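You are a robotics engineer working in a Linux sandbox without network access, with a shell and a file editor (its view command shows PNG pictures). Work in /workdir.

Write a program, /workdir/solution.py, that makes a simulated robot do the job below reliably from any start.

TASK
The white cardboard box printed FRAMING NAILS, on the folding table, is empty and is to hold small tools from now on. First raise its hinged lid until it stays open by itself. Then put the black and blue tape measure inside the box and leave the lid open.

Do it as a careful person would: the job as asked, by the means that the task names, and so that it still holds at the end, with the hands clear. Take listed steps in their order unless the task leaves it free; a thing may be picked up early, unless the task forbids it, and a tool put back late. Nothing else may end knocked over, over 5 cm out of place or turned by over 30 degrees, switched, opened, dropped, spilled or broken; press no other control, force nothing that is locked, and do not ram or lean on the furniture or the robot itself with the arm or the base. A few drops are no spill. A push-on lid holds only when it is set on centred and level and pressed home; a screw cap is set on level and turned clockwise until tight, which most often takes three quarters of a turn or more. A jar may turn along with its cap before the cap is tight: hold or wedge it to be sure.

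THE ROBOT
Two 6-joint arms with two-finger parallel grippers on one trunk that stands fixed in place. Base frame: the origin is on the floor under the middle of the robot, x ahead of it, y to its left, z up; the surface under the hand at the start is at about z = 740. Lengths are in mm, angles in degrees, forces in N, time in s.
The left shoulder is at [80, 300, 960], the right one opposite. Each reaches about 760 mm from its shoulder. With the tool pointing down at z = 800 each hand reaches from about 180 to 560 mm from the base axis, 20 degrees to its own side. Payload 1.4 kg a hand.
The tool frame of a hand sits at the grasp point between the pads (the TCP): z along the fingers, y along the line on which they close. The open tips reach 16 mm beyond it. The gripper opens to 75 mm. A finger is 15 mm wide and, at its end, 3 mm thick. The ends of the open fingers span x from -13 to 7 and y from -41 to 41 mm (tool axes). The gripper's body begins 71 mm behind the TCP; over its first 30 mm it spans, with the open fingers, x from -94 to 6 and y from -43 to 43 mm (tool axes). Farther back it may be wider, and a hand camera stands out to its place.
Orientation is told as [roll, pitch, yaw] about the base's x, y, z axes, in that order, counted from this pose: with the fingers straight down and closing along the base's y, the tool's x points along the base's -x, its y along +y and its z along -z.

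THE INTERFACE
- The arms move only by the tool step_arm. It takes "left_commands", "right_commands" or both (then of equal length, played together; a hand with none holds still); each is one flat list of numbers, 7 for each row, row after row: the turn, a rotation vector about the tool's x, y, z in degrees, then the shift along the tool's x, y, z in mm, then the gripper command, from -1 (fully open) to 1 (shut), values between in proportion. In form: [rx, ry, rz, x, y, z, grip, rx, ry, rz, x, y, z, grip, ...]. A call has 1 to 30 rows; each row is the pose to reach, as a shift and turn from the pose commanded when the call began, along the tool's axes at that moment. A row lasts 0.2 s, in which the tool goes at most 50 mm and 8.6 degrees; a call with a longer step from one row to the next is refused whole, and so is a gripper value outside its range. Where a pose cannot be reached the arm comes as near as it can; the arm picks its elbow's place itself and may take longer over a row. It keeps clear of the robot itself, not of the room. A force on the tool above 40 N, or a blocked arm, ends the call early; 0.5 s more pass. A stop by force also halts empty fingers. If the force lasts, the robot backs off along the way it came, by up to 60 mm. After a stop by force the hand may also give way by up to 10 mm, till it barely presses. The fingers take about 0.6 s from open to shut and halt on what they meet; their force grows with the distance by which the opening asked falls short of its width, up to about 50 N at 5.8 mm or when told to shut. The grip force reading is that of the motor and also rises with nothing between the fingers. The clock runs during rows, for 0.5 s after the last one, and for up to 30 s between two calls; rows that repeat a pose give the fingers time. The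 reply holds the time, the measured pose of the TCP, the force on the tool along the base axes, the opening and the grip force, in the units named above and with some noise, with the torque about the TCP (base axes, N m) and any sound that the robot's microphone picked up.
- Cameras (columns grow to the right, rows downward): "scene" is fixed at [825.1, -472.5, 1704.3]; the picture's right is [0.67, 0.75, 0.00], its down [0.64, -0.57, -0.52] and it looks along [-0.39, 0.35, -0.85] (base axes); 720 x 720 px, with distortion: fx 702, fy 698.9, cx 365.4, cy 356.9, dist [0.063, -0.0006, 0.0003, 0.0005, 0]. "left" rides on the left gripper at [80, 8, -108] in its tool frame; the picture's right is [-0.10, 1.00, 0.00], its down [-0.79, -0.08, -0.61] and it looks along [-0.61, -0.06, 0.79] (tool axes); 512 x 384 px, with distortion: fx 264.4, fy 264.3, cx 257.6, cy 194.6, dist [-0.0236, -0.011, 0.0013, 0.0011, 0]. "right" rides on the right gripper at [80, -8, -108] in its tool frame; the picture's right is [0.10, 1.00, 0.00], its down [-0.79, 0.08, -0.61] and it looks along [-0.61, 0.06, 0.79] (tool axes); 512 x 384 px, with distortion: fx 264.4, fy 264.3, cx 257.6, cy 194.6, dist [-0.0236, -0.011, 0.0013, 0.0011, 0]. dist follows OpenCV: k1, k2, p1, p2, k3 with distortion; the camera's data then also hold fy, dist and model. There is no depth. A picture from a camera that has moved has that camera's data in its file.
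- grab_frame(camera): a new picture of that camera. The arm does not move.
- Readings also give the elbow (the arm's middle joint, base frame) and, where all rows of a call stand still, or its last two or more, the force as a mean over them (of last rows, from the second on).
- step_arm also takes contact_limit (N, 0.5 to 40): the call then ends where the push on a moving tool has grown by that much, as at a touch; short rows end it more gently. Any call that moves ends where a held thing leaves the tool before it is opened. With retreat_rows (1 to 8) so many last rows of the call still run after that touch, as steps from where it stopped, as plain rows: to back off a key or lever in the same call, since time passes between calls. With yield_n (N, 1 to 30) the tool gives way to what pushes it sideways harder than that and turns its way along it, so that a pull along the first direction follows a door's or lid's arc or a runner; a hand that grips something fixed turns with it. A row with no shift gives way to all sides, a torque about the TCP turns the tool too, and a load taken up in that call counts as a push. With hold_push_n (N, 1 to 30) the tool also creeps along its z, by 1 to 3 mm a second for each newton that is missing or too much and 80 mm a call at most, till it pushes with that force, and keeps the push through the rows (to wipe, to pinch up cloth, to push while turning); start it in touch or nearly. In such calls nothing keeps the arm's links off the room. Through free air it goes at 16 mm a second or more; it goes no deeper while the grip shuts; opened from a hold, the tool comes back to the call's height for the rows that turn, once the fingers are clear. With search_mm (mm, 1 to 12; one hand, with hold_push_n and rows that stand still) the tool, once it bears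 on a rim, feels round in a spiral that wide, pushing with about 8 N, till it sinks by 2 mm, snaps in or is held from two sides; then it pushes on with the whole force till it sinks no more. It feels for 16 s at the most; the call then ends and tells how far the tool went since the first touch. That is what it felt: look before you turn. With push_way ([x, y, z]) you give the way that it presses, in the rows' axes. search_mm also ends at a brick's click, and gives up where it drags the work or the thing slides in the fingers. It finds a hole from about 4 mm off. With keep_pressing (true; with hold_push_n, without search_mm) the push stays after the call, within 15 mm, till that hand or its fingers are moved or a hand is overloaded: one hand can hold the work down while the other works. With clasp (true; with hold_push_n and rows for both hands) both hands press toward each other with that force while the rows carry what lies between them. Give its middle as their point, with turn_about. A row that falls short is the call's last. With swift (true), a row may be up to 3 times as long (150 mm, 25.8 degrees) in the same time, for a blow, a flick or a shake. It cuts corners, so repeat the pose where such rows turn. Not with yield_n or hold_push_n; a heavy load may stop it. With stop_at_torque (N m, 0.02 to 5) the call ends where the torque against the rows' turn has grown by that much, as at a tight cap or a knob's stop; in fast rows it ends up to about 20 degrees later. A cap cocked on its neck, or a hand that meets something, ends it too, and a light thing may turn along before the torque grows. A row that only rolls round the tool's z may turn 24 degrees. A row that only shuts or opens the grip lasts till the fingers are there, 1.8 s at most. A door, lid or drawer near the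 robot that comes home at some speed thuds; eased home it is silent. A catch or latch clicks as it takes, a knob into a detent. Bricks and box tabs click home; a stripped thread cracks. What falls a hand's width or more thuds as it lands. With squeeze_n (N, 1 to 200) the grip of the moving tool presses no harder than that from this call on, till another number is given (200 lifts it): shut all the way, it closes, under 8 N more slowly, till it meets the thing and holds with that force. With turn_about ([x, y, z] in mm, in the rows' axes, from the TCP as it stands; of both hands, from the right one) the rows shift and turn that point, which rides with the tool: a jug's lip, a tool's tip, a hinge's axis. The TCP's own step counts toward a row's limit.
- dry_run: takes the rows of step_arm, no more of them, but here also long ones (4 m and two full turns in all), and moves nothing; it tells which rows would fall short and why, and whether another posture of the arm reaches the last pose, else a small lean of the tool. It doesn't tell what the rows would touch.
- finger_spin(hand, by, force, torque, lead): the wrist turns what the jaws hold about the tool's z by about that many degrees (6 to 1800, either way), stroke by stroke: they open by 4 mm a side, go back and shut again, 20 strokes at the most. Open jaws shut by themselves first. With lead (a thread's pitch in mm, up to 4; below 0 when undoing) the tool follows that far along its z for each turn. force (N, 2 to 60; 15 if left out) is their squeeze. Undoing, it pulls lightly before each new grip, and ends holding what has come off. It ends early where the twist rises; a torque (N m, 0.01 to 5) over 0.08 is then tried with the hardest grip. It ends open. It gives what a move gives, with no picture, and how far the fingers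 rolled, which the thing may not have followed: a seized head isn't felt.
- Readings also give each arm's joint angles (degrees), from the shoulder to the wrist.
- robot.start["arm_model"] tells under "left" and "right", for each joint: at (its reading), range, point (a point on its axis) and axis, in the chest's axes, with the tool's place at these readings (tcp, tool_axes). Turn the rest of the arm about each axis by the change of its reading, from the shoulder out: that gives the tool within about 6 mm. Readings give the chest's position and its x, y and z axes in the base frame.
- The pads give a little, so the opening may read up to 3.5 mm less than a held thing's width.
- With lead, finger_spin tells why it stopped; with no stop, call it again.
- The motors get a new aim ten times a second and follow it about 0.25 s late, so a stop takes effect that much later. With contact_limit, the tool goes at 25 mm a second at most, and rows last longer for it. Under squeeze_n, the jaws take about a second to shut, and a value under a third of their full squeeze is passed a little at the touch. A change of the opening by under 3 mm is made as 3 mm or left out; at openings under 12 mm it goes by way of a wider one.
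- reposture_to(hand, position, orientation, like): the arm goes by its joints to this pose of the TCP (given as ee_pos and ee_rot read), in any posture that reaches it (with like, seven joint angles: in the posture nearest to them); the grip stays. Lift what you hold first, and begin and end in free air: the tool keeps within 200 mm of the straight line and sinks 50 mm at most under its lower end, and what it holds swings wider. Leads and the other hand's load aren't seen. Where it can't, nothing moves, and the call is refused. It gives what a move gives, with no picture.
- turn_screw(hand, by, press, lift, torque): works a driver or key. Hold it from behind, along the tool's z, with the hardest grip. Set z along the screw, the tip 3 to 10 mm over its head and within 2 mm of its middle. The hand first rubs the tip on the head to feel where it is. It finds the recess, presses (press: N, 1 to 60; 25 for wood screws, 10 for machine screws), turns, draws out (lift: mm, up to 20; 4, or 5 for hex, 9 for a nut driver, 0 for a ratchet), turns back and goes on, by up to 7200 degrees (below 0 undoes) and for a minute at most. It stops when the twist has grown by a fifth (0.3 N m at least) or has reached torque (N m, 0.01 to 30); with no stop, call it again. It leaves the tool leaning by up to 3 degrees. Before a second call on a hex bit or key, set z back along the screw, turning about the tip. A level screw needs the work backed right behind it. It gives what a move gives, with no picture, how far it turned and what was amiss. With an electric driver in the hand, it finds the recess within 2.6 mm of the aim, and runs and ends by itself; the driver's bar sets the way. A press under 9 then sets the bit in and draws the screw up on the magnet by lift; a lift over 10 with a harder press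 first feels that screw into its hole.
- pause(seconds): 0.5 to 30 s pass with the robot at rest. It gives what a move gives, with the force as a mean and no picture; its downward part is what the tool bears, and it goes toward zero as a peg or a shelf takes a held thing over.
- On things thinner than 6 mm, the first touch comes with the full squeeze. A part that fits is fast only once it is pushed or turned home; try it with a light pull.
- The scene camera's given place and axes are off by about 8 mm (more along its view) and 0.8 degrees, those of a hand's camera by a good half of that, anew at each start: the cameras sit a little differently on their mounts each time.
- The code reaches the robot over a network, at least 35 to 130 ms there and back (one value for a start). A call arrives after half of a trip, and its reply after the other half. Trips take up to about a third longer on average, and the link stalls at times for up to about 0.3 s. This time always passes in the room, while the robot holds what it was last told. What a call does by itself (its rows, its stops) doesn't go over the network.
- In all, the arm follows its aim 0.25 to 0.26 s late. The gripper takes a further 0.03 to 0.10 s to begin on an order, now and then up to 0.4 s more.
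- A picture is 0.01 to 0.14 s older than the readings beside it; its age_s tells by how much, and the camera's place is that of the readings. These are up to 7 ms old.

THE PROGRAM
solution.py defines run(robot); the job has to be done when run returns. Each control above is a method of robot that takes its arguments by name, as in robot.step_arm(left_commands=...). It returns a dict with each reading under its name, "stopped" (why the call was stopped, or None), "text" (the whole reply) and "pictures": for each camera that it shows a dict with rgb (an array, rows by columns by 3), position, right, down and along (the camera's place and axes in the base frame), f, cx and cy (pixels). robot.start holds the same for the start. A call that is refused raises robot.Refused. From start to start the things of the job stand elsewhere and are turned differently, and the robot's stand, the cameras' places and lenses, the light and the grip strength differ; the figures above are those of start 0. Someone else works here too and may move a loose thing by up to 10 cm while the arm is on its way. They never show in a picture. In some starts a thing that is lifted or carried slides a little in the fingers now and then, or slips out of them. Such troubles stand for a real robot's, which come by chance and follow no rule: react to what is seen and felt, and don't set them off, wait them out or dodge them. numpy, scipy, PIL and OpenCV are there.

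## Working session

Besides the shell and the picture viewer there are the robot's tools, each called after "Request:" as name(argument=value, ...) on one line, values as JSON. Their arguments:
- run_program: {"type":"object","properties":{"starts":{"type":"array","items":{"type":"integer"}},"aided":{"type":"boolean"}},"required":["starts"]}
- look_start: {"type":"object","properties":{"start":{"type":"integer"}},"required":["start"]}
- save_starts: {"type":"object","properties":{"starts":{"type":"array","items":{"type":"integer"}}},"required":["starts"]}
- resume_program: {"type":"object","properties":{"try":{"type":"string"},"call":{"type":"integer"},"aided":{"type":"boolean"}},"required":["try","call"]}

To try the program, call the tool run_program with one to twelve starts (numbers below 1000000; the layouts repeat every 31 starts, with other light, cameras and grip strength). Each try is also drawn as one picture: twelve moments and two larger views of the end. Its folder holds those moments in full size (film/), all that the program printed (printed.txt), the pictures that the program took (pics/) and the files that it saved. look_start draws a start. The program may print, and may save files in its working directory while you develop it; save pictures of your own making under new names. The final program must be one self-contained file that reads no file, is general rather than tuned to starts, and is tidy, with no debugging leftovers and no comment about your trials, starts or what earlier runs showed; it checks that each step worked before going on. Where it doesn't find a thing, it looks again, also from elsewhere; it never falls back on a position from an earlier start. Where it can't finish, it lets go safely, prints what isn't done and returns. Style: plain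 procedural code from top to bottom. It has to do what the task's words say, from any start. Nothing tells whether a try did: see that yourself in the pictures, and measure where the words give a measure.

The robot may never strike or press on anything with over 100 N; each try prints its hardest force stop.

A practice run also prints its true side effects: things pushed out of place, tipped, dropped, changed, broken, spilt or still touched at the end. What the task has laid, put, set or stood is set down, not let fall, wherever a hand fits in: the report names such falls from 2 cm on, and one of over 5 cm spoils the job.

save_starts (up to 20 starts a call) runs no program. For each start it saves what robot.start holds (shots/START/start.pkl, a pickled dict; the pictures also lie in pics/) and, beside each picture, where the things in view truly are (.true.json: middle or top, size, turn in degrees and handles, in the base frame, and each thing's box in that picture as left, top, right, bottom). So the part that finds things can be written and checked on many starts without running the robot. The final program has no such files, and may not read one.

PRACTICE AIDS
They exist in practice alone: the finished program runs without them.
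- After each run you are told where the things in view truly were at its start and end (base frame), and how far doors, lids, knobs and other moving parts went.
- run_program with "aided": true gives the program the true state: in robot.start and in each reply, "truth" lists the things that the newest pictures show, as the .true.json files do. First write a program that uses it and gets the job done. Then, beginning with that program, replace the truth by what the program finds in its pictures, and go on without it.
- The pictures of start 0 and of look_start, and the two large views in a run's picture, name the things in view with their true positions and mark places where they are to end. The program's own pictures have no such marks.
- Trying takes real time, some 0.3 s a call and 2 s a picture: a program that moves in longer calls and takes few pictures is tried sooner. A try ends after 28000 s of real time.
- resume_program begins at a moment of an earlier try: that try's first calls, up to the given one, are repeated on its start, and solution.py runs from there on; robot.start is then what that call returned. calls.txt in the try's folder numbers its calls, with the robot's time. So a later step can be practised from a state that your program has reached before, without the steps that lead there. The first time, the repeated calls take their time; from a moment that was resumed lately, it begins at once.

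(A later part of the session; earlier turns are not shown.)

Request:
run_program(starts=[224,225,226,227,228,229,230,231,232,233,234,235])

```text
start 224: the program ran to its end; ended at 102 s after 46 calls; force stops 0; side effects: none; picture: runs/023_start224/film.png
truly, at the start (base frame, mm): framing nail box lid middle [470.0, -195.0, 826.0], turned to -0.0 degrees (shut 0.0, open 125.0); tape measure middle [406.0, 123.0, 773.0], turned -95.0 degrees; framing nail box middle [470.0, -197.0, 782.0], turned -176.0 degrees; hammer middle [515.0, 120.0, 756.0], turned 94.0 degrees; battery charger middle [325.0, 470.0, 779.0], turned 98.0 degrees; battery pack middle [489.0, 503.0, 766.0], turned 110.0 degrees; blue water beaker middle [625.0, 140.0, 870.0], turned 90.0 degrees; ear defenders middle [640.0, 450.0, 781.0], turned 170.0 degrees; black tool case lid middle [568.0, -655.0, 933.0], turned to -0.0 degrees (shut 0.0, open 115.0); black tool case middle [565.0, -655.0, 832.0], turned 87.0 degrees; two-inch lag screw middle [790.0, -142.0, 831.0], turned 2.0 degrees; three-inch lag screw middle [776.0, -101.0, 750.0], turned 96.0 degrees; two-inch lag screw middle [793.0, -85.0, 831.0], turned 4.0 degrees
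truly, at the end (base frame, mm): framing nail box lid middle [479.0, -320.0, 895.0], turned to 119.9 degrees (shut 0.0, open 125.0); tape measure middle [464.0, -212.0, 776.0], turned 106.0 degrees; framing nail box inside top [470.0, -198.0, 743.0], turned -176.0 degrees; battery charger middle [325.0, 470.0, 779.0], turned 98.0 degrees; battery pack middle [489.0, 503.0, 766.0], turned 110.0 degrees; black tool case lid middle [568.0, -655.0, 933.0], turned to -0.0 degrees (shut 0.0, open 115.0); black tool case middle [565.0, -655.0, 832.0], turned 87.0 degrees; framing nail box middle [470.0, -198.0, 782.0], turned -176.0 degrees
truly, parts that move: framing nail box lid turns from 0 (shut) to 125 (open) degrees: -0 at the start, -0 to 119.9 on the way, 119.9 at the end; black tool case lid turns from 0 (shut) to 115 (open) degrees: -0 at the start, -0 to -0 on the way, -0 at the end; short lag screw tub lid turns from 0 (shut) to 115 (open) degrees: -0 at the start, -0 to -0 on the way, -0 at the end; long lag screw tub lid turns from 0 (shut) to 115 (open) degrees: -0 at the start, -0 to -0 on the way, -0 at the end
The lid is open and the tape measure is in the box.

start 225: the program ran to its end; ended at 95 s after 45 calls; force stops 0; side effects: none; picture: runs/023_start225/film.png
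truly, at the start (base frame, mm): framing nail box lid middle [585.0, -220.0, 826.0], turned to -0.0 degrees (shut 0.0, open 125.0); tape measure middle [344.0, 1.0, 773.0], turned 66.0 degrees; hammer middle [565.0, 170.0, 756.0], turned 94.0 degrees; framing nail box middle [585.0, -222.0, 782.0], turned 180.0 degrees; battery charger middle [375.0, 520.0, 779.0], turned 98.0 degrees; blue water beaker middle [675.0, 190.0, 870.0], turned 90.0 degrees; battery pack middle [539.0, 553.0, 766.0], turned 110.0 degrees; black tool case lid middle [618.0, -605.0, 933.0], turned to -0.0 degrees (shut 0.0, open 115.0); black tool case middle [615.0, -605.0, 832.0], turned 87.0 degrees; ear defenders middle [690.0, 500.0, 781.0], turned 170.0 degrees
truly, at the end (base frame, mm): framing nail box lid middle [587.0, -347.0, 898.0], turned to 115.5 degrees (shut 0.0, open 125.0); tape measure middle [540.0, -226.0, 776.0], turned 17.0 degrees; framing nail box inside top [589.0, -230.0, 743.0], turned 179.0 degrees; battery charger middle [375.0, 520.0, 779.0], turned 98.0 degrees; battery pack middle [539.0, 553.0, 766.0], turned 110.0 degrees; black tool case lid middle [618.0, -605.0, 933.0], turned to -0.0 degrees (shut 0.0, open 115.0)
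truly, parts that move: framing nail box lid turns from 0 (shut) to 125 (open) degrees: -0 at the start, -0 to 115.5 on the way, 115.5 at the end; black tool case lid turns from 0 (shut) to 115 (open) degrees: -0 at the start, -0 to -0 on the way, -0 at the end; short lag screw tub lid turns from 0 (shut) to 115 (open) degrees: -0 at the start, -0 to -0 on the way, -0 at the end; long lag screw tub lid turns from 0 (shut) to 115 (open) degrees: -0 at the start, -0 to -0 on the way, -0 at the end
The lid is open and the tape measure is in the box.

start 226: the program ran to its end; ended at 106 s after 48 calls; force stops 0; side effects: none; picture: runs/023_start226/film.png
truly, at the start (base frame, mm): framing nail box lid middle [543.0, -331.0, 826.0], turned to -0.0 degrees (shut 0.0, open 125.0); tape measure middle [367.0, -102.0, 773.0], turned -143.0 degrees; battery charger middle [375.0, 470.0, 779.0], turned 98.0 degrees; hammer middle [565.0, 120.0, 756.0], turned 94.0 degrees; battery pack middle [539.0, 503.0, 766.0], turned 110.0 degrees; blue water beaker middle [675.0, 140.0, 870.0], turned 90.0 degrees; ear defenders middle [690.0, 450.0, 781.0], turned 170.0 degrees; black tool case middle [615.0, -655.0, 832.0], turned 87.0 degrees; black tool case lid middle [618.0, -655.0, 933.0], turned to -0.0 degrees (shut 0.0, open 115.0)
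truly, at the end (base frame, mm): framing nail box lid middle [485.0, -442.0, 897.0], turned to 117.6 degrees (shut 0.0, open 125.0); tape measure middle [524.0, -323.0, 776.0], turned 166.0 degrees; framing nail box inside top [540.0, -337.0, 743.0], turned 152.0 degrees; battery charger middle [375.0, 470.0, 779.0], turned 98.0 degrees; battery pack middle [539.0, 503.0, 766.0], turned 110.0 degrees; framing nail box middle [540.0, -337.0, 782.0], turned 152.0 degrees
truly, parts that move: framing nail box lid turns from 0 (shut) to 125 (open) degrees: -0 at the start, -0 to 117.6 on the way, 117.6 at the end; black tool case lid turns from 0 (shut) to 115 (open) degrees: -0 at the start, -0 to -0 on the way, -0 at the end; short lag screw tub lid turns from 0 (shut) to 115 (open) degrees: -0 at the start, -0 to -0 on the way, -0 at the end; long lag screw tub lid turns from 0 (shut) to 115 (open) degrees: -0 at the start, -0 to -0 on the way, -0 at the end
The lid is open and the tape measure is in the box.

start 227: the program ran to its end; ended at 94 s after 45 calls; force stops 0; side effects: none; picture: runs/023_start227/film.png
truly, at the start (base frame, mm): framing nail box lid middle [549.0, -123.0, 826.0], turned to -0.0 degrees (shut 0.0, open 125.0); tape measure middle [296.0, 138.0, 773.0], turned -53.0 degrees; hammer middle [515.0, 220.0, 756.0], turned 94.0 degrees; blue water beaker middle [625.0, 240.0, 870.0], turned 90.0 degrees; framing nail box middle [548.0, -122.0, 782.0], turned 32.0 degrees; battery charger middle [325.0, 570.0, 779.0], turned 98.0 degrees; black tool case lid middle [568.0, -555.0, 933.0], turned to -0.0 degrees (shut 0.0, open 115.0); black tool case middle [565.0, -555.0, 832.0], turned 87.0 degrees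; battery pack middle [489.0, 603.0, 766.0], turned 110.0 degrees; ear defenders middle [640.0, 550.0, 781.0], turned 170.0 degrees; spirit level middle [700.0, -550.0, 854.0], turned 91.0 degrees; level rest block middle [700.0, -555.0, 784.0], turned 91.0 degrees
truly, at the end (base frame, mm): framing nail box lid middle [482.0, -11.0, 896.0], turned to 119.2 degrees (shut 0.0, open 125.0); tape measure middle [518.0, -133.0, 776.0], turned 46.0 degrees; framing nail box inside top [547.0, -113.0, 743.0], turned 33.0 degrees; battery charger middle [325.0, 570.0, 779.0], turned 98.0 degrees; black tool case lid middle [568.0, -555.0, 933.0], turned to -0.0 degrees (shut 0.0, open 115.0); battery pack middle [489.0, 603.0, 766.0], turned 110.0 degrees; black tool case middle [565.0, -555.0, 832.0], turned 87.0 degrees; hammer middle [515.0, 220.0, 756.0], turned 94.0 degrees
truly, parts that move: framing nail box lid turns from 0 (shut) to 125 (open) degrees: -0 at the start, -0 to 119.2 on the way, 119.2 at the end; black tool case lid turns from 0 (shut) to 115 (open) degrees: -0 at the start, -0 to -0 on the way, -0 at the end; short lag screw tub lid turns from 0 (shut) to 115 (open) degrees: -0 at the start, -0 to -0 on the way, -0 at the end; long lag screw tub lid turns from 0 (shut) to 115 (open) degrees: -0 at the start, -0 to -0 on the way, -0 at the end
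The lid is open and the tape measure is in the box.

start 228: the program ran to its end; ended at 100 s after 47 calls; force stops 0; side effects: none; picture: runs/023_start228/film.png
truly, at the start (base frame, mm): framing nail box lid middle [535.0, -199.0, 826.0], turned to -0.0 degrees (shut 0.0, open 125.0); tape measure middle [431.0, 134.0, 773.0], turned 43.0 degrees; framing nail box middle [534.0, -200.0, 782.0], turned 142.0 degrees; hammer middle [565.0, 170.0, 756.0], turned 94.0 degrees; battery charger middle [375.0, 520.0, 779.0], turned 98.0 degrees; blue water beaker middle [675.0, 190.0, 870.0], turned 90.0 degrees; battery pack middle [539.0, 553.0, 766.0], turned 110.0 degrees; black tool case lid middle [618.0, -605.0, 933.0], turned to -0.0 degrees (shut 0.0, open 115.0); black tool case middle [615.0, -605.0, 832.0], turned 87.0 degrees; ear defenders middle [690.0, 500.0, 781.0], turned 170.0 degrees
truly, at the end (base frame, mm): framing nail box lid middle [458.0, -299.0, 895.0], turned to 119.9 degrees (shut 0.0, open 125.0); tape measure middle [511.0, -206.0, 776.0], turned -41.0 degrees; framing nail box inside top [534.0, -204.0, 743.0], turned 141.0 degrees; battery charger middle [375.0, 520.0, 779.0], turned 98.0 degrees; battery pack middle [539.0, 553.0, 766.0], turned 110.0 degrees; black tool case lid middle [618.0, -605.0, 933.0], turned to -0.0 degrees (shut 0.0, open 115.0)
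truly, parts that move: framing nail box lid turns from 0 (shut) to 125 (open) degrees: -0 at the start, -0 to 119.9 on the way, 119.9 at the end; black tool case lid turns from 0 (shut) to 115 (open) degrees: -0 at the start, -0 to -0 on the way, -0 at the end; short lag screw tub lid turns from 0 (shut) to 115 (open) degrees: -0 at the start, -0 to -0 on the way, -0 at the end; long lag screw tub lid turns from 0 (shut) to 115 (open) degrees: -0 at the start, -0 to -0 on the way, -0 at the end
The lid is open and the tape measure is in the box.

start 229: the program ran to its end; ended at 120 s after 54 calls; force stops 0; side effects: none; picture: runs/023_start229/film.png
truly, at the start (base frame, mm): framing nail box lid middle [463.0, -254.0, 826.0], turned to -0.0 degrees (shut 0.0, open 125.0); tape measure middle [342.0, 9.0, 773.0], turned 134.0 degrees; framing nail box middle [462.0, -252.0, 782.0], turned 18.0 degrees; hammer middle [565.0, 170.0, 756.0], turned 94.0 degrees; battery charger middle [375.0, 520.0, 779.0], turned 98.0 degrees; blue water beaker middle [675.0, 190.0, 870.0], turned 90.0 degrees; battery pack middle [539.0, 553.0, 766.0], turned 110.0 degrees; black tool case middle [615.0, -605.0, 832.0], turned 87.0 degrees; ear defenders middle [690.0, 500.0, 781.0], turned 170.0 degrees
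truly, at the end (base frame, mm): framing nail box lid middle [424.0, -135.0, 897.0], turned to 117.2 degrees (shut 0.0, open 125.0); tape measure middle [468.0, -249.0, 776.0], turned -163.0 degrees; battery charger middle [375.0, 520.0, 779.0], turned 98.0 degrees; battery pack middle [539.0, 553.0, 766.0], turned 110.0 degrees; black tool case lid middle [618.0, -605.0, 933.0], turned to -0.0 degrees (shut 0.0, open 115.0); framing nail box middle [463.0, -247.0, 782.0], turned 19.0 degrees
truly, parts that move: framing nail box lid turns from 0 (shut) to 125 (open) degrees: -0 at the start, -0 to 117.2 on the way, 117.2 at the end; black tool case lid turns from 0 (shut) to 115 (open) degrees: -0 at the start, -0 to -0 on the way, -0 at the end; short lag screw tub lid turns from 0 (shut) to 115 (open) degrees: -0 at the start, -0 to -0 on the way, -0 at the end; long lag screw tub lid turns from 0 (shut) to 115 (open) degrees: -0 at the start, -0 to -0 on the way, -0 at the end
The lid is open and the tape measure is in the box.

start 230: the program ran to its end; ended at 94 s after 46 calls; force stops 0; side effects: none; picture: runs/023_start230/film.png
truly, at the start (base frame, mm): framing nail box lid middle [474.0, -105.0, 826.0], turned to -0.0 degrees (shut 0.0, open 125.0); tape measure middle [343.0, 59.0, 773.0], turned -104.0 degrees; hammer middle [565.0, 170.0, 756.0], turned 94.0 degrees; framing nail box middle [474.0, -103.0, 782.0], turned 3.0 degrees; battery charger middle [375.0, 520.0, 779.0], turned 98.0 degrees; blue water beaker middle [675.0, 190.0, 870.0], turned 90.0 degrees; battery pack middle [539.0, 553.0, 766.0], turned 110.0 degrees; black tool case lid middle [618.0, -605.0, 933.0], turned to -0.0 degrees (shut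 0.0, open 115.0); black tool case middle [615.0, -605.0, 832.0], turned 87.0 degrees; ear defenders middle [690.0, 500.0, 781.0], turned 170.0 degrees
truly, at the end (base frame, mm): framing nail box lid middle [467.0, 21.0, 895.0], turned to 119.6 degrees (shut 0.0, open 125.0); tape measure middle [421.0, -104.0, 776.0], turned 177.0 degrees; framing nail box inside top [474.0, -100.0, 743.0], turned 4.0 degrees; battery charger middle [375.0, 520.0, 779.0], turned 98.0 degrees; black tool case lid middle [618.0, -605.0, 933.0], turned to -0.0 degrees (shut 0.0, open 115.0); battery pack middle [539.0, 553.0, 766.0], turned 110.0 degrees; black tool case middle [615.0, -605.0, 832.0], turned 87.0 degrees
truly, parts that move: framing nail box lid turns from 0 (shut) to 125 (open) degrees: -0 at the start, -0 to 119.6 on the way, 119.6 at the end; black tool case lid turns from 0 (shut) to 115 (open) degrees: -0 at the start, -0 to -0 on the way, -0 at the end
The lid is open and the tape measure is in the box.

start 231: the program ran to its end; ended at 98 s after 46 calls; force stops 0; side effects: none; picture: runs/023_start231/film.png
truly, at the start (base frame, mm): framing nail box lid middle [538.0, -190.0, 826.0], turned to -0.0 degrees (shut 0.0, open 125.0); tape measure middle [303.0, 141.0, 773.0], turned 129.0 degrees; framing nail box middle [539.0, -189.0, 782.0], turned -28.0 degrees; hammer middle [565.0, 170.0, 756.0], turned 94.0 degrees; battery charger middle [375.0, 520.0, 779.0], turned 98.0 degrees; blue water beaker middle [675.0, 190.0, 870.0], turned 90.0 degrees; battery pack middle [539.0, 553.0, 766.0], turned 110.0 degrees; black tool case lid middle [618.0, -605.0, 933.0], turned to -0.0 degrees (shut 0.0, open 115.0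); black tool case middle [615.0, -605.0, 832.0], turned 87.0 degrees; ear defenders middle [690.0, 500.0, 781.0], turned 170.0 degrees
truly, at the end (base frame, mm): framing nail box lid middle [596.0, -82.0, 896.0], turned to 118.9 degrees (shut 0.0, open 125.0); tape measure middle [549.0, -173.0, 776.0], turned 58.0 degrees; framing nail box inside top [540.0, -188.0, 743.0], turned -28.0 degrees; battery charger middle [375.0, 520.0, 779.0], turned 98.0 degrees; black tool case lid middle [618.0, -605.0, 933.0], turned to -0.0 degrees (shut 0.0, open 115.0); battery pack middle [539.0, 553.0, 766.0], turned 110.0 degrees
truly, parts that move: framing nail box lid turns from 0 (shut) to 125 (open) degrees: -0 at the start, -0 to 118.9 on the way, 118.9 at the end; black tool case lid turns from 0 (shut) to 115 (open) degrees: -0 at the start, -0 to -0 on the way, -0 at the end; short lag screw tub lid turns from 0 (shut) to 115 (open) degrees: -0 at the start, -0 to -0 on the way, -0 at the end; long lag screw tub lid turns from 0 (shut) to 115 (open) degrees: -0 at the start, -0 to -0 on the way, -0 at the end
The lid is open and the tape measure is in the box.

start 232: the program ran to its end; ended at 94 s after 44 calls; force stops 0; side effects: none; picture: runs/023_start232/film.png
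truly, at the start (base frame, mm): framing nail box lid middle [383.0, -260.0, 826.0], turned to -0.0 degrees (shut 0.0, open 125.0); tape measure middle [397.0, -94.0, 773.0], turned -79.0 degrees; framing nail box middle [383.0, -262.0, 782.0], turned -162.0 degrees; battery charger middle [375.0, 470.0, 779.0], turned 98.0 degrees; hammer middle [565.0, 120.0, 756.0], turned 94.0 degrees; battery pack middle [539.0, 503.0, 766.0], turned 110.0 degrees; blue water beaker middle [675.0, 140.0, 870.0], turned 90.0 degrees; ear defenders middle [690.0, 450.0, 781.0], turned 170.0 degrees; black tool case middle [615.0, -655.0, 832.0], turned 87.0 degrees
truly, at the end (base frame, mm): framing nail box lid middle [422.0, -379.0, 896.0], turned to 118.1 degrees (shut 0.0, open 125.0); tape measure middle [400.0, -260.0, 776.0], turned 102.0 degrees; battery charger middle [375.0, 470.0, 779.0], turned 98.0 degrees; framing nail box middle [384.0, -265.0, 782.0], turned -162.0 degrees; battery pack middle [539.0, 503.0, 766.0], turned 110.0 degrees; black tool case lid middle [618.0, -655.0, 933.0], turned to -0.0 degrees (shut 0.0, open 115.0)
truly, parts that move: framing nail box lid turns from 0 (shut) to 125 (open) degrees: -0 at the start, -0 to 118.1 on the way, 118.1 at the end; black tool case lid turns from 0 (shut) to 115 (open) degrees: -0 at the start, -0 to -0 on the way, -0 at the end
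The lid is open and the tape measure is in the box.

start 233: the program ran to its end; ended at 89 s after 45 calls; force stops 0; side effects: none; picture: runs/023_start233/film.png
truly, at the start (base frame, mm): framing nail box lid middle [484.0, 139.0, 826.0], turned to -0.0 degrees (shut 0.0, open 125.0); tape measure middle [224.0, 311.0, 773.0], turned 93.0 degrees; framing nail box middle [484.0, 138.0, 782.0], turned -165.0 degrees; blue water beaker middle [343.0, 612.0, 870.0], turned 135.0 degrees; two-inch lag screw middle [659.0, 529.0, 831.0], turned 47.0 degrees; two-inch lag screw middle [621.0, 571.0, 831.0], turned 49.0 degrees; three-inch lag screw middle [620.0, 548.0, 750.0], turned 141.0 degrees; hammer middle [279.0, 520.0, 756.0], turned 139.0 degrees; short lag screw tub middle [651.0, 573.0, 856.0], turned 132.0 degrees; two-inch lag screw middle [649.0, 565.0, 831.0], turned -136.0 degrees; short lag screw tub lid middle [654.0, 576.0, 897.0], turned to -0.0 degrees (shut 0.0, open 115.0); long lag screw tub lid middle [653.0, 576.0, 816.0], turned to -0.0 degrees (shut 0.0, open 115.0); three-inch lag screw middle [648.0, 560.0, 750.0], turned -37.0 degrees; long lag screw tub middle [651.0, 573.0, 775.0], turned 139.0 degrees; three-inch lag screw middle [661.0, 591.0, 750.0], turned -20.0 degrees; contractor bag box middle [774.0, 484.0, 800.0], turned 135.0 degrees
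truly, at the end (base frame, mm): framing nail box lid middle [516.0, 20.0, 896.0], turned to 119.2 degrees (shut 0.0, open 125.0); tape measure middle [490.0, 131.0, 776.0], turned -73.0 degrees; blue water beaker middle [343.0, 612.0, 870.0], turned 135.0 degrees; hammer middle [279.0, 520.0, 756.0], turned 139.0 degrees; two-inch lag screw middle [621.0, 571.0, 831.0], turned 49.0 degrees
truly, parts that move: framing nail box lid turns from 0 (shut) to 125 (open) degrees: -0 at the start, -0 to 119.2 on the way, 119.2 at the end; short lag screw tub lid turns from 0 (shut) to 115 (open) degrees: -0 at the start, -0 to -0 on the way, -0 at the end; long lag screw tub lid turns from 0 (shut) to 115 (open) degrees: -0 at the start, -0 to -0 on the way, -0 at the end; black tool case lid turns from 0 (shut) to 115 (open) degrees: -0 at the start, -0 to -0 on the way, -0 at the end
The lid is open and the tape measure is in the box.

start 234: the program ran to its end; ended at 175 s after 80 calls; force stops 0; side effects: none; picture: runs/023_start234/film.png
truly, at the start (base frame, mm): framing nail box lid middle [465.0, -186.0, 826.0], turned to -0.0 degrees (shut 0.0, open 125.0); tape measure middle [439.0, 174.0, 773.0], turned -97.0 degrees; framing nail box middle [465.0, -184.0, 782.0], turned 13.0 degrees; hammer middle [565.0, 170.0, 756.0], turned 94.0 degrees; battery charger middle [375.0, 520.0, 779.0], turned 98.0 degrees; blue water beaker middle [675.0, 190.0, 870.0], turned 90.0 degrees; battery pack middle [539.0, 553.0, 766.0], turned 110.0 degrees; black tool case lid middle [618.0, -605.0, 933.0], turned to -0.0 degrees (shut 0.0, open 115.0); black tool case middle [615.0, -605.0, 832.0], turned 87.0 degrees; ear defenders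 middle [690.0, 500.0, 781.0], turned 170.0 degrees
truly, at the end (base frame, mm): framing nail box lid middle [437.0, -59.0, 896.0], turned to 117.9 degrees (shut 0.0, open 125.0); tape measure middle [493.0, -160.0, 776.0], turned 16.0 degrees; black tool case lid middle [618.0, -605.0, 933.0], turned to -0.0 degrees (shut 0.0, open 115.0)
truly, parts that move: framing nail box lid turns from 0 (shut) to 125 (open) degrees: -0 at the start, -0 to 117.9 on the way, 117.9 at the end; black tool case lid turns from 0 (shut) to 115 (open) degrees: -0 at the start, -0 to -0 on the way, -0 at the end; long lag screw tub lid turns from 0 (shut) to 115 (open) degrees: -0 at the start, -0 to -0 on the way, -0 at the end
The lid is open and the tape measure is in the box.

start 235: the program ran to its end; ended at 99 s after 49 calls; force stops 0; side effects: none; picture: runs/023_start235/film.png
truly, at the start (base frame, mm): framing nail box lid middle [383.0, -89.0, 826.0], turned to -0.0 degrees (shut 0.0, open 125.0); tape measure middle [372.0, 211.0, 773.0], turned -160.0 degrees; hammer middle [565.0, 270.0, 756.0], turned 94.0 degrees; framing nail box middle [382.0, -90.0, 782.0], turned 114.0 degrees; blue water beaker middle [675.0, 290.0, 870.0], turned 90.0 degrees; black tool case lid middle [618.0, -505.0, 933.0], turned to -0.0 degrees (shut 0.0, open 115.0); black tool case middle [615.0, -505.0, 832.0], turned 87.0 degrees; battery charger middle [375.0, 620.0, 779.0], turned 98.0 degrees; battery pack middle [539.0, 653.0, 766.0], turned 110.0 degrees; level rest block middle [750.0, -505.0, 784.0], turned 91.0 degrees
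truly, at the end (base frame, mm): framing nail box lid middle [265.0, -145.0, 897.0], turned to 117.6 degrees (shut 0.0, open 125.0); tape measure middle [366.0, -81.0, 776.0], turned 103.0 degrees; framing nail box inside top [373.0, -96.0, 743.0], turned 114.0 degrees; battery charger middle [375.0, 620.0, 779.0], turned 98.0 degrees; black tool case lid middle [618.0, -505.0, 933.0], turned to -0.0 degrees (shut 0.0, open 115.0); black tool case middle [615.0, -505.0, 832.0], turned 87.0 degrees; hammer middle [565.0, 270.0, 756.0], turned 94.0 degrees
truly, parts that move: framing nail box lid turns from 0 (shut) to 125 (open) degrees: -0 at the start, -0 to 117.6 on the way, 117.6 at the end; black tool case lid turns from 0 (shut) to 115 (open) degrees: -0 at the start, -0 to -0 on the way, -0 at the end
The lid is open and the tape measure is in the box.
```

Request:
run_program(starts=[236,237,238,239,240,241,242,268,271,299,302,333])

```text
start 236: the program ran to its end; ended at 141 s after 72 calls; force stops 0; side effects: none; picture: runs/024_start236/film.png
truly, at the start (base frame, mm): framing nail box lid middle [426.0, -101.0, 826.0], turned to -0.0 degrees (shut 0.0, open 125.0); tape measure middle [438.0, 155.0, 773.0], turned 29.0 degrees; hammer middle [565.0, 220.0, 756.0], turned 94.0 degrees; framing nail box middle [427.0, -100.0, 782.0], turned -22.0 degrees; blue water beaker middle [675.0, 240.0, 870.0], turned 90.0 degrees; battery charger middle [375.0, 570.0, 779.0], turned 98.0 degrees; black tool case lid middle [618.0, -555.0, 933.0], turned to -0.0 degrees (shut 0.0, open 115.0); black tool case middle [615.0, -555.0, 832.0], turned 87.0 degrees; battery pack middle [539.0, 603.0, 766.0], turned 110.0 degrees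; ear defenders middle [690.0, 550.0, 781.0], turned 170.0 degrees; level rest block middle [750.0, -555.0, 784.0], turned 91.0 degrees
truly, at the end (base frame, mm): framing nail box lid middle [473.0, 13.0, 896.0], turned to 118.6 degrees (shut 0.0, open 125.0); tape measure middle [431.0, -96.0, 776.0], turned 60.0 degrees; battery charger middle [375.0, 570.0, 779.0], turned 98.0 degrees; black tool case lid middle [618.0, -555.0, 933.0], turned to -0.0 degrees (shut 0.0, open 115.0); battery pack middle [539.0, 603.0, 766.0], turned 110.0 degrees; black tool case middle [615.0, -555.0, 832.0], turned 87.0 degrees; hammer middle [565.0, 220.0, 756.0], turned 94.0 degrees
truly, parts that move: framing nail box lid turns from 0 (shut) to 125 (open) degrees: -0 at the start, -0 to 118.6 on the way, 118.6 at the end; black tool case lid turns from 0 (shut) to 115 (open) degrees: -0 at the start, -0 to -0 on the way, -0 at the end; short lag screw tub lid turns from 0 (shut) to 115 (open) degrees: -0 at the start, -0 to -0 on the way, -0 at the end; long lag screw tub lid turns from 0 (shut) to 115 (open) degrees: -0 at the start, -0 to -0 on the way, -0 at the end
The lid is open and the tape measure is in the box.

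start 237: the program ran to its end; ended at 188 s after 80 calls; force stops 0; side effects: none; picture: runs/024_start237/film.png
truly, at the start (base frame, mm): framing nail box lid middle [537.0, -201.0, 826.0], turned to -0.0 degrees (shut 0.0, open 125.0); tape measure middle [455.0, 136.0, 773.0], turned 70.0 degrees; framing nail box middle [537.0, -199.0, 782.0], turned 0.0 degrees; hammer middle [565.0, 170.0, 756.0], turned 94.0 degrees; battery charger middle [375.0, 520.0, 779.0], turned 98.0 degrees; blue water beaker middle [675.0, 190.0, 870.0], turned 90.0 degrees; battery pack middle [539.0, 553.0, 766.0], turned 110.0 degrees; black tool case lid middle [618.0, -605.0, 933.0], turned to -0.0 degrees (shut 0.0, open 115.0); black tool case middle [615.0, -605.0, 832.0], turned 87.0 degrees; ear defenders middle [690.0, 500.0, 781.0], turned 170.0 degrees
truly, at the end (base frame, mm): framing nail box lid middle [538.0, -76.0, 897.0], turned to 117.7 degrees (shut 0.0, open 125.0); tape measure middle [516.0, -201.0, 776.0], turned 87.0 degrees; framing nail box inside top [539.0, -195.0, 743.0], turned 1.0 degrees; battery charger middle [375.0, 520.0, 779.0], turned 98.0 degrees; black tool case lid middle [618.0, -605.0, 933.0], turned to -0.0 degrees (shut 0.0, open 115.0); battery pack middle [539.0, 553.0, 766.0], turned 110.0 degrees
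truly, parts that move: framing nail box lid turns from 0 (shut) to 125 (open) degrees: -0 at the start, -0 to 117.7 on the way, 117.7 at the end; black tool case lid turns from 0 (shut) to 115 (open) degrees: -0 at the start, -0 to -0 on the way, -0 at the end; short lag screw tub lid turns from 0 (shut) to 115 (open) degrees: -0 at the start, -0 to -0 on the way, -0 at the end; long lag screw tub lid turns from 0 (shut) to 115 (open) degrees: -0 at the start, -0 to -0 on the way, -0 at the end
The lid is open and the tape measure is in the box.

start 238: the program ran to its end; ended at 99 s after 48 calls; force stops 1, the hardest at 40 N; side effects: none; picture: runs/024_start238/film.png
truly, at the start (base frame, mm): framing nail box lid middle [466.0, -124.0, 826.0], turned to -0.0 degrees (shut 0.0, open 125.0); tape measure middle [659.0, 164.0, 773.0], turned 34.0 degrees; framing nail box middle [465.0, -126.0, 782.0], turned 156.0 degrees; black tool case lid middle [363.0, -582.0, 933.0], turned to -0.0 degrees (shut 0.0, open 115.0); black tool case middle [361.0, -580.0, 832.0], turned 42.0 degrees; spirit level middle [460.0, -672.0, 854.0], turned 46.0 degrees; level rest block middle [456.0, -675.0, 784.0], turned 46.0 degrees
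truly, at the end (base frame, mm): framing nail box lid middle [415.0, -240.0, 896.0], turned to 119.1 degrees (shut 0.0, open 125.0); tape measure middle [422.0, -107.0, 776.0], turned -59.0 degrees; framing nail box inside top [464.0, -130.0, 743.0], turned 156.0 degrees; black tool case lid middle [363.0, -582.0, 933.0], turned to -0.0 degrees (shut 0.0, open 115.0); black tool case middle [361.0, -580.0, 832.0], turned 42.0 degrees; lag screw case lid middle [143.0, -759.0, 1012.0], turned to -0.0 degrees (shut 0.0, open 115.0); lag screw case middle [141.0, -757.0, 963.0], turned 41.0 degrees; cordless drill chuck middle [337.0, -795.0, 950.0], turned to 0.0 degrees (shut 0.0, open 360.0); spirit level middle [460.0, -672.0, 854.0], turned 46.0 degrees; parts organiser lid middle [126.0, -790.0, 916.0], turned to -0.0 degrees (shut 0.0, open 115.0); level rest block middle [456.0, -675.0, 784.0], turned 46.0 degrees; parts organiser middle [124.0, -788.0, 825.0], turned 48.0 degrees; cordless drill middle [315.0, -891.0, 886.0], turned 77.0 degrees
truly, parts that move: framing nail box lid turns from 0 (shut) to 125 (open) degrees: -0 at the start, -0 to 119.1 on the way, 119.1 at the end; black tool case lid turns from 0 (shut) to 115 (open) degrees: -0 at the start, -0 to -0 on the way, -0 at the end; lag screw case lid turns from 0 (shut) to 115 (open) degrees: -0 at the start, -0 to -0 on the way, -0 at the end; parts organiser lid turns from 0 (shut) to 115 (open) degrees: -0 at the start, -0 to -0 on the way, -0 at the end; cordless drill chuck turns from 0 (shut) to 360 (open) degrees: 0 at the start, 0 to 0 on the way, 0 at the end
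The lid is open and the tape measure is in the box.

start 239: the program ran to its end; ended at 86 s after 48 calls; force stops 0; side effects: none; picture: runs/024_start239/film.png
truly, at the start (base frame, mm): framing nail box lid middle [482.0, 149.0, 826.0], turned to -0.0 degrees (shut 0.0, open 125.0); tape measure middle [232.0, 232.0, 773.0], turned 72.0 degrees; framing nail box middle [482.0, 147.0, 782.0], turned 172.0 degrees; blue water beaker middle [378.0, 576.0, 870.0], turned 135.0 degrees; hammer middle [315.0, 484.0, 756.0], turned 139.0 degrees; two-inch lag screw middle [656.0, 536.0, 831.0], turned 49.0 degrees; two-inch lag screw middle [694.0, 494.0, 831.0], turned 47.0 degrees; three-inch lag screw middle [655.0, 513.0, 750.0], turned 141.0 degrees; short lag screw tub middle [686.0, 537.0, 856.0], turned 132.0 degrees; two-inch lag screw middle [684.0, 530.0, 831.0], turned -136.0 degrees; short lag screw tub lid middle [689.0, 540.0, 897.0], turned to -0.0 degrees (shut 0.0, open 115.0); long lag screw tub lid middle [689.0, 541.0, 816.0], turned to -0.0 degrees (shut 0.0, open 115.0); three-inch lag screw middle [683.0, 524.0, 750.0], turned -37.0 degrees; long lag screw tub middle [686.0, 537.0, 775.0], turned 139.0 degrees; three-inch lag screw middle [696.0, 555.0, 750.0], turned -20.0 degrees; contractor bag box middle [810.0, 449.0, 800.0], turned 135.0 degrees
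truly, at the end (base frame, mm): framing nail box lid middle [465.0, 28.0, 897.0], turned to 117.5 degrees (shut 0.0, open 125.0); tape measure middle [460.0, 152.0, 776.0], turned -2.0 degrees; blue water beaker middle [378.0, 576.0, 870.0], turned 135.0 degrees; hammer middle [315.0, 484.0, 756.0], turned 139.0 degrees; battery charger middle [-67.0, 598.0, 779.0], turned 143.0 degrees; battery pack middle [26.0, 737.0, 766.0], turned 155.0 degrees
truly, parts that move: framing nail box lid turns from 0 (shut) to 125 (open) degrees: -0 at the start, -0 to 117.5 on the way, 117.5 at the end; short lag screw tub lid turns from 0 (shut) to 115 (open) degrees: -0 at the start, -0 to -0 on the way, -0 at the end; long lag screw tub lid turns from 0 (shut) to 115 (open) degrees: -0 at the start, -0 to -0 on the way, -0 at the end; black tool case lid turns from 0 (shut) to 115 (open) degrees: -0 at the start, -0 to -0 on the way, -0 at the end
The lid is open and the tape measure is in the box.

start 240: the program ran to its end; ended at 145 s after 67 calls; force stops 0; side effects: none; picture: runs/024_start240/film.png
truly, at the start (base frame, mm): framing nail box lid middle [585.0, -124.0, 826.0], turned to -0.0 degrees (shut 0.0, open 125.0); tape measure middle [436.0, 313.0, 773.0], turned -82.0 degrees; hammer middle [565.0, 270.0, 756.0], turned 94.0 degrees; blue water beaker middle [675.0, 290.0, 870.0], turned 90.0 degrees; framing nail box middle [584.0, -125.0, 782.0], turned 142.0 degrees; black tool case lid middle [618.0, -505.0, 933.0], turned to -0.0 degrees (shut 0.0, open 115.0); black tool case middle [615.0, -505.0, 832.0], turned 87.0 degrees; battery charger middle [375.0, 620.0, 779.0], turned 98.0 degrees; battery pack middle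 [539.0, 653.0, 766.0], turned 110.0 degrees; spirit level middle [750.0, -500.0, 854.0], turned 91.0 degrees; level rest block middle [750.0, -505.0, 784.0], turned 91.0 degrees
truly, at the end (base frame, mm): framing nail box lid middle [510.0, -225.0, 896.0], turned to 118.2 degrees (shut 0.0, open 125.0); tape measure middle [554.0, -115.0, 776.0], turned 160.0 degrees; battery charger middle [375.0, 620.0, 779.0], turned 98.0 degrees; black tool case lid middle [618.0, -505.0, 933.0], turned to -0.0 degrees (shut 0.0, open 115.0); black tool case middle [615.0, -505.0, 832.0], turned 87.0 degrees
truly, parts that move: framing nail box lid turns from 0 (shut) to 125 (open) degrees: -0 at the start, -0 to 118.2 on the way, 118.2 at the end; black tool case lid turns from 0 (shut) to 115 (open) degrees: -0 at the start, -0 to -0 on the way, -0 at the end; short lag screw tub lid turns from 0 (shut) to 115 (open) degrees: -0 at the start, -0 to -0 on the way, -0 at the end; long lag screw tub lid turns from 0 (shut) to 115 (open) degrees: -0 at the start, -0 to -0 on the way, -0 at the end
The lid is open and the tape measure is in the box.

start 241: the program ran to its end; ended at 109 s after 53 calls; force stops 0; side effects: none; picture: runs/024_start241/film.png
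truly, at the start (base frame, mm): framing nail box lid middle [601.0, -163.0, 826.0], turned to -0.0 degrees (shut 0.0, open 125.0); tape measure middle [432.0, 16.0, 773.0], turned -11.0 degrees; hammer middle [565.0, 170.0, 756.0], turned 94.0 degrees; battery charger middle [375.0, 520.0, 779.0], turned 98.0 degrees; framing nail box middle [602.0, -164.0, 782.0], turned -139.0 degrees; blue water beaker middle [675.0, 190.0, 870.0], turned 90.0 degrees; battery pack middle [539.0, 553.0, 766.0], turned 110.0 degrees; black tool case lid middle [618.0, -605.0, 933.0], turned to -0.0 degrees (shut 0.0, open 115.0); black tool case middle [615.0, -605.0, 832.0], turned 87.0 degrees; ear defenders middle [690.0, 500.0, 781.0], turned 170.0 degrees
truly, at the end (base frame, mm): framing nail box lid middle [684.0, -256.0, 897.0], turned to 117.1 degrees (shut 0.0, open 125.0); tape measure middle [597.0, -184.0, 776.0], turned -28.0 degrees; battery charger middle [375.0, 520.0, 779.0], turned 98.0 degrees; framing nail box middle [607.0, -166.0, 782.0], turned -139.0 degrees; battery pack middle [539.0, 553.0, 766.0], turned 110.0 degrees
truly, parts that move: framing nail box lid turns from 0 (shut) to 125 (open) degrees: -0 at the start, -0 to 117.1 on the way, 117.1 at the end; black tool case lid turns from 0 (shut) to 115 (open) degrees: -0 at the start, -0 to -0 on the way, -0 at the end; short lag screw tub lid turns from 0 (shut) to 115 (open) degrees: -0 at the start, -0 to -0 on the way, -0 at the end; long lag screw tub lid turns from 0 (shut) to 115 (open) degrees: -0 at the start, -0 to -0 on the way, -0 at the end
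The lid is open and the tape measure is in the box.

start 242: the program ran to its end; ended at 87 s after 42 calls; force stops 0; side effects: none; picture: runs/024_start242/film.png
truly, at the start (base frame, mm): framing nail box lid middle [503.0, -184.0, 826.0], turned to -0.0 degrees (shut 0.0, open 125.0); tape measure middle [305.0, 9.0, 773.0], turned 22.0 degrees; framing nail box middle [503.0, -182.0, 782.0], turned -15.0 degrees; hammer middle [565.0, 170.0, 756.0], turned 94.0 degrees; battery charger middle [375.0, 520.0, 779.0], turned 98.0 degrees; blue water beaker middle [675.0, 190.0, 870.0], turned 90.0 degrees; battery pack middle [539.0, 553.0, 766.0], turned 110.0 degrees; black tool case lid middle [618.0, -605.0, 933.0], turned to -0.0 degrees (shut 0.0, open 115.0); black tool case middle [615.0, -605.0, 832.0], turned 87.0 degrees; ear defenders middle [690.0, 500.0, 781.0], turned 170.0 degrees
truly, at the end (base frame, mm): framing nail box lid middle [536.0, -64.0, 895.0], turned to 119.3 degrees (shut 0.0, open 125.0); battery charger middle [375.0, 520.0, 779.0], turned 98.0 degrees; black tool case lid middle [618.0, -605.0, 933.0], turned to -0.0 degrees (shut 0.0, open 115.0); battery pack middle [539.0, 553.0, 766.0], turned 110.0 degrees
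truly, parts that move: framing nail box lid turns from 0 (shut) to 125 (open) degrees: -0 at the start, -0 to 119.3 on the way, 119.3 at the end; black tool case lid turns from 0 (shut) to 115 (open) degrees: -0 at the start, -0 to -0 on the way, -0 at the end; short lag screw tub lid turns from 0 (shut) to 115 (open) degrees: -0 at the start, -0 to -0 on the way, -0 at the end; long lag screw tub lid turns from 0 (shut) to 115 (open) degrees: -0 at the start, -0 to -0 on the way, -0 at the end
The lid is open and the tape measure is in the box.

start 268: the program ran to its end; ended at 112 s after 50 calls; force stops 0; side effects: none; picture: runs/024_start268/film.png
truly, at the start (base frame, mm): framing nail box lid middle [537.0, -201.0, 826.0], turned to -0.0 degrees (shut 0.0, open 125.0); tape measure middle [455.0, 136.0, 773.0], turned 70.0 degrees; framing nail box middle [537.0, -199.0, 782.0], turned 0.0 degrees; hammer middle [565.0, 170.0, 756.0], turned 94.0 degrees; battery charger middle [375.0, 520.0, 779.0], turned 98.0 degrees; blue water beaker middle [675.0, 190.0, 870.0], turned 90.0 degrees; battery pack middle [539.0, 553.0, 766.0], turned 110.0 degrees; black tool case lid middle [618.0, -605.0, 933.0], turned to -0.0 degrees (shut 0.0, open 115.0); black tool case middle [615.0, -605.0, 832.0], turned 87.0 degrees; ear defenders middle [690.0, 500.0, 781.0], turned 170.0 degrees
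truly, at the end (base frame, mm): framing nail box lid middle [537.0, -75.0, 894.0], turned to 121.6 degrees (shut 0.0, open 125.0); tape measure middle [511.0, -196.0, 776.0], turned 87.0 degrees; framing nail box inside top [537.0, -198.0, 743.0], turned 0.0 degrees; black tool case lid middle [618.0, -605.0, 933.0], turned to -0.0 degrees (shut 0.0, open 115.0)
truly, parts that move: framing nail box lid turns from 0 (shut) to 125 (open) degrees: -0 at the start, -0 to 121.6 on the way, 121.6 at the end; black tool case lid turns from 0 (shut) to 115 (open) degrees: -0 at the start, -0 to -0 on the way, -0 at the end; short lag screw tub lid turns from 0 (shut) to 115 (open) degrees: -0 at the start, -0 to -0 on the way, -0 at the end; long lag screw tub lid turns from 0 (shut) to 115 (open) degrees: -0 at the start, -0 to -0 on the way, -0 at the end
The lid is open and the tape measure is in the box.

start 271: the program ran to its end; ended at 271 s after 115 calls; force stops 0; side effects: none; picture: runs/024_start271/film.png
truly, at the start (base frame, mm): framing nail box lid middle [585.0, -124.0, 826.0], turned to -0.0 degrees (shut 0.0, open 125.0); tape measure middle [436.0, 313.0, 773.0], turned -82.0 degrees; hammer middle [565.0, 270.0, 756.0], turned 94.0 degrees; blue water beaker middle [675.0, 290.0, 870.0], turned 90.0 degrees; framing nail box middle [584.0, -125.0, 782.0], turned 142.0 degrees; black tool case lid middle [618.0, -505.0, 933.0], turned to -0.0 degrees (shut 0.0, open 115.0); black tool case middle [615.0, -505.0, 832.0], turned 87.0 degrees; battery charger middle [375.0, 620.0, 779.0], turned 98.0 degrees; battery pack middle [539.0, 653.0, 766.0], turned 110.0 degrees; spirit level middle [750.0, -500.0, 854.0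], turned 91.0 degrees; level rest block middle [750.0, -505.0, 784.0], turned 91.0 degrees
truly, at the end (base frame, mm): framing nail box lid middle [509.0, -224.0, 895.0], turned to 120.5 degrees (shut 0.0, open 125.0); tape measure middle [565.0, -113.0, 776.0], turned 161.0 degrees; framing nail box inside top [586.0, -129.0, 743.0], turned 141.0 degrees; battery charger middle [375.0, 620.0, 779.0], turned 98.0 degrees; black tool case lid middle [618.0, -505.0, 933.0], turned to -0.0 degrees (shut 0.0, open 115.0); black tool case middle [615.0, -505.0, 832.0], turned 87.0 degrees; hammer middle [565.0, 270.0, 756.0], turned 94.0 degrees
truly, parts that move: framing nail box lid turns from 0 (shut) to 125 (open) degrees: -0 at the start, -0 to 120.5 on the way, 120.5 at the end; black tool case lid turns from 0 (shut) to 115 (open) degrees: -0 at the start, -0 to -0 on the way, -0 at the end; short lag screw tub lid turns from 0 (shut) to 115 (open) degrees: -0 at the start, -0 to -0 on the way, -0 at the end; long lag screw tub lid turns from 0 (shut) to 115 (open) degrees: -0 at the start, -0 to -0 on the way, -0 at the end
The lid is open and the tape measure is in the box.

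start 299: the program ran to its end; ended at 98 s after 46 calls; force stops 0; side effects: none; picture: runs/024_start299/film.png
truly, at the start (base frame, mm): framing nail box lid middle [537.0, -201.0, 826.0], turned to -0.0 degrees (shut 0.0, open 125.0); tape measure middle [455.0, 136.0, 773.0], turned 70.0 degrees; framing nail box middle [537.0, -199.0, 782.0], turned 0.0 degrees; hammer middle [565.0, 170.0, 756.0], turned 94.0 degrees; battery charger middle [375.0, 520.0, 779.0], turned 98.0 degrees; blue water beaker middle [675.0, 190.0, 870.0], turned 90.0 degrees; battery pack middle [539.0, 553.0, 766.0], turned 110.0 degrees; black tool case lid middle [618.0, -605.0, 933.0], turned to -0.0 degrees (shut 0.0, open 115.0); black tool case middle [615.0, -605.0, 832.0], turned 87.0 degrees; ear defenders middle [690.0, 500.0, 781.0], turned 170.0 degrees
truly, at the end (base frame, mm): framing nail box lid middle [538.0, -74.0, 897.0], turned to 117.3 degrees (shut 0.0, open 125.0); tape measure middle [516.0, -195.0, 776.0], turned 86.0 degrees; framing nail box inside top [540.0, -193.0, 743.0], turned 1.0 degrees; battery charger middle [375.0, 520.0, 779.0], turned 98.0 degrees; black tool case lid middle [618.0, -605.0, 933.0], turned to -0.0 degrees (shut 0.0, open 115.0); battery pack middle [539.0, 553.0, 766.0], turned 110.0 degrees
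truly, parts that move: framing nail box lid turns from 0 (shut) to 125 (open) degrees: -0 at the start, -0 to 117.3 on the way, 117.3 at the end; black tool case lid turns from 0 (shut) to 115 (open) degrees: -0 at the start, -0 to -0 on the way, -0 at the end; short lag screw tub lid turns from 0 (shut) to 115 (open) degrees: -0 at the start, -0 to -0 on the way, -0 at the end; long lag screw tub lid turns from 0 (shut) to 115 (open) degrees: -0 at the start, -0 to -0 on the way, -0 at the end
The lid is open and the tape measure is in the box.

start 302: the program ran to its end; ended at 147 s after 69 calls; force stops 0; side effects: none; picture: runs/024_start302/film.png
truly, at the start (base frame, mm): framing nail box lid middle [585.0, -124.0, 826.0], turned to -0.0 degrees (shut 0.0, open 125.0); tape measure middle [436.0, 313.0, 773.0], turned -82.0 degrees; hammer middle [565.0, 270.0, 756.0], turned 94.0 degrees; blue water beaker middle [675.0, 290.0, 870.0], turned 90.0 degrees; framing nail box middle [584.0, -125.0, 782.0], turned 142.0 degrees; black tool case lid middle [618.0, -505.0, 933.0], turned to -0.0 degrees (shut 0.0, open 115.0); black tool case middle [615.0, -505.0, 832.0], turned 87.0 degrees; battery charger middle [375.0, 620.0, 779.0], turned 98.0 degrees; battery pack middle [539.0, 653.0, 766.0], turned 110.0 degrees; spirit level middle [750.0, -500.0, 854.0], turned 91.0 degrees; level rest block middle [750.0, -505.0, 784.0], turned 91.0 degrees
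truly, at the end (base frame, mm): framing nail box lid middle [508.0, -226.0, 894.0], turned to 121.3 degrees (shut 0.0, open 125.0); tape measure middle [549.0, -122.0, 776.0], turned -19.0 degrees; framing nail box inside top [585.0, -130.0, 743.0], turned 141.0 degrees; battery charger middle [375.0, 620.0, 779.0], turned 98.0 degrees; black tool case lid middle [618.0, -505.0, 933.0], turned to -0.0 degrees (shut 0.0, open 115.0); black tool case middle [615.0, -505.0, 832.0], turned 87.0 degrees; battery pack middle [539.0, 653.0, 766.0], turned 110.0 degrees
truly, parts that move: framing nail box lid turns from 0 (shut) to 125 (open) degrees: -0 at the start, -0 to 121.3 on the way, 121.3 at the end; black tool case lid turns from 0 (shut) to 115 (open) degrees: -0 at the start, -0 to -0 on the way, -0 at the end; short lag screw tub lid turns from 0 (shut) to 115 (open) degrees: -0 at the start, -0 to -0 on the way, -0 at the end; long lag screw tub lid turns from 0 (shut) to 115 (open) degrees: -0 at the start, -0 to -0 on the way, -0 at the end
The lid is open and the tape measure is in the box.

start 333: the program ran to its end; ended at 268 s after 122 calls; force stops 0; side effects: tape was dropped, not set down; tape measure was let fall 6 cm into its place; picture: runs/024_start333/film.png
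truly, at the start (base frame, mm): framing nail box lid middle [585.0, -124.0, 826.0], turned to -0.0 degrees (shut 0.0, open 125.0); tape measure middle [436.0, 313.0, 773.0], turned -82.0 degrees; hammer middle [565.0, 270.0, 756.0], turned 94.0 degrees; blue water beaker middle [675.0, 290.0, 870.0], turned 90.0 degrees; framing nail box middle [584.0, -125.0, 782.0], turned 142.0 degrees; black tool case lid middle [618.0, -505.0, 933.0], turned to -0.0 degrees (shut 0.0, open 115.0); black tool case middle [615.0, -505.0, 832.0], turned 87.0 degrees; battery charger middle [375.0, 620.0, 779.0], turned 98.0 degrees; battery pack middle [539.0, 653.0, 766.0], turned 110.0 degrees; spirit level middle [750.0, -500.0, 854.0], turned 91.0 degrees; level rest block middle [750.0, -505.0, 784.0], turned 91.0 degrees
truly, at the end (base frame, mm): framing nail box lid middle [501.0, -231.0, 891.0], turned to 125.0 degrees (shut 0.0, open 125.0); tape measure middle [572.0, -89.0, 759.0], turned -14.0 degrees; battery charger middle [375.0, 620.0, 779.0], turned 98.0 degrees; black tool case lid middle [618.0, -505.0, 933.0], turned to -0.0 degrees (shut 0.0, open 115.0); black tool case middle [615.0, -505.0, 832.0], turned 87.0 degrees
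truly, parts that move: framing nail box lid turns from 0 (shut) to 125 (open) degrees: -0 at the start, -0 to 125 on the way, 125 at the end; black tool case lid turns from 0 (shut) to 115 (open) degrees: -0 at the start, -0 to -0 on the way, -0 at the end; short lag screw tub lid turns from 0 (shut) to 115 (open) degrees: -0 at the start, -0 to -0 on the way, -0 at the end; long lag screw tub lid turns from 0 (shut) to 115 (open) degrees: -0 at the start, -0 to -0 on the way, -0 at the end
Not done: the tape measure fell into the box and was not set down.
```

```bash
cd /workdir/runs/024_start333 && ls . pics | head -80 | tr '\n' ' '; echo; cut -c1-170 calls.txt
```

```text
.: calls.txt film film.png pics printed.txt solution.py  pics: 000_left.json 000_left.png 000_right.json 000_right.png 000_scene.json 000_scene.png 002_right.json 002_right.png 005_right.json 005_right.png 007_left.json 007_left.png 010_left.json 010_left.png 011_scene.json 011_scene.png 014_left.json 014_left.png 015_scene.json 015_scene.png 018_scene.json 018_scene.png 029_scene.json 029_scene.png 032_left.json 032_left.png 034_left.json 034_left.png 042_scene.json 042_scene.png 054_left.json 054_left.png 058_scene.json 058_scene.png 062_right.json 062_right.png 064_right.json 064_right.png 074_scene.json 074_scene.png 083_scene.json 083_scene.png 090_scene.json 090_scene.png 092_right.json 092_right.png 101_scene.json 101_scene.png 103_right.json 103_right.png 113_scene.json 113_scene.png 115_right.json 115_right.png 118_right.json 118_right.png 121_right.json 121_right.png 129_right.json 129_right.png 131_right.json 131_right.png 134_right.json 134_right.png 139_scene.json 139_scene.png 140_scene.json 140_scene.png 141_scene.json 141_scene.png 142_scene.json 
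1 2.9 s step_arm
2 2.9 s grab_frame
3 6.2 s step_arm
4 6.3 s grab_frame
5 9.1 s step_arm
6 9.2 s grab_frame
7 12.5 s step_arm
8 12.6 s grab_frame
9 12.7 s grab_frame
10 25.3 s step_arm
11 25.4 s grab_frame
12 25.7 s grab_frame
13 27.8 s step_arm
14 29.0 s step_arm
15 29.1 s grab_frame
16 31.1 s step_arm
17 31.9 s step_arm
18 32.7 s step_arm
19 33.4 s step_arm
20 40.0 s step_arm
21 41.0 s step_arm
22 48.0 s step_arm
23 49.0 s step_arm
24 49.1 s grab_frame
25 56.1 s step_arm
26 56.1 s grab_frame
27 58.5 s step_arm
28 58.6 s grab_frame
29 62.0 s step_arm
30 63.7 s step_arm
31 66.2 s step_arm
32 73.2 s step_arm
33 76.1 s step_arm
34 76.2 s grab_frame
35 79.0 s step_arm
36 80.9 s step_arm
37 81.7 s step_arm
38 82.5 s step_arm
39 83.3 s step_arm
40 84.0 s step_arm
41 86.0 s step_arm
42 88.4 s step_arm
43 90.1 s step_arm
44 90.1 s grab_frame
45 98.2 s step_arm
46 99.2 s step_arm
47 99.3 s grab_frame
48 108.8 s step_arm
49 109.8 s step_arm
50 109.8 s grab_frame
51 112.7 s step_arm
52 112.8 s grab_frame
53 116.8 s step_arm
54 118.6 s step_arm
55 121.3 s step_arm
56 125.6 s step_arm
57 126.4 s step_arm
58 127.2 s step_arm
59 127.9 s step_arm
60 128.0 s grab_frame
61 134.0 s step_arm
62 134.7 s step_arm
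63 135.5 s step_arm
64 136.3 s step_arm
65 137.9 s step_arm
66 139.9 s step_arm
67 140.8 s step_arm
68 140.9 s grab_frame
69 144.5 s step_arm
70 145.7 s step_arm
71 146.7 s step_arm
72 153.5 s step_arm
73 154.2 s step_arm
74 154.3 s grab_frame
75 161.8 s step_arm
76 162.0 s grab_frame
77 170.1 s step_arm
78 170.9 s step_arm
79 171.6 s step_arm
80 172.4 s step_arm
81 179.0 s step_arm
82 180.2 s step_arm
83 180.2 s grab_frame
84 189.6 s step_arm
85 189.7 s grab_frame
86 191.7 s step_arm
87 196.1 s step_arm
88 196.9 s step_arm
89 197.7 s step_arm
90 198.4 s step_arm
91 205.0 s step_arm
92 205.9 s step_arm
93 205.9 s grab_frame
94 215.1 s step_arm
95 215.2 s grab_frame
96 217.6 s step_arm
97 217.7 s grab_frame
98 219.9 s step_arm
99 220.7 s step_arm
100 220.8 s grab_frame
101 223.6 s step_arm
102 224.6 s step_arm
103 225.6 s step_arm
104 226.8 s step_arm
105 228.5 s step_arm
106 234.3 s step_arm
107 234.4 s grab_frame
108 236.7 s step_arm
109 236.7 s grab_frame
110 239.0 s step_arm
111 241.7 s step_arm
112 241.8 s grab_frame
113 243.6 s step_arm
114 250.9 s step_arm
115 251.7 s step_arm
116 251.7 s grab_frame
117 254.5 s grab_frame
118 257.2 s grab_frame
119 260.1 s grab_frame
120 262.9 s grab_frame
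121 265.4 s grab_frame
122 267.9 s grab_frame
```

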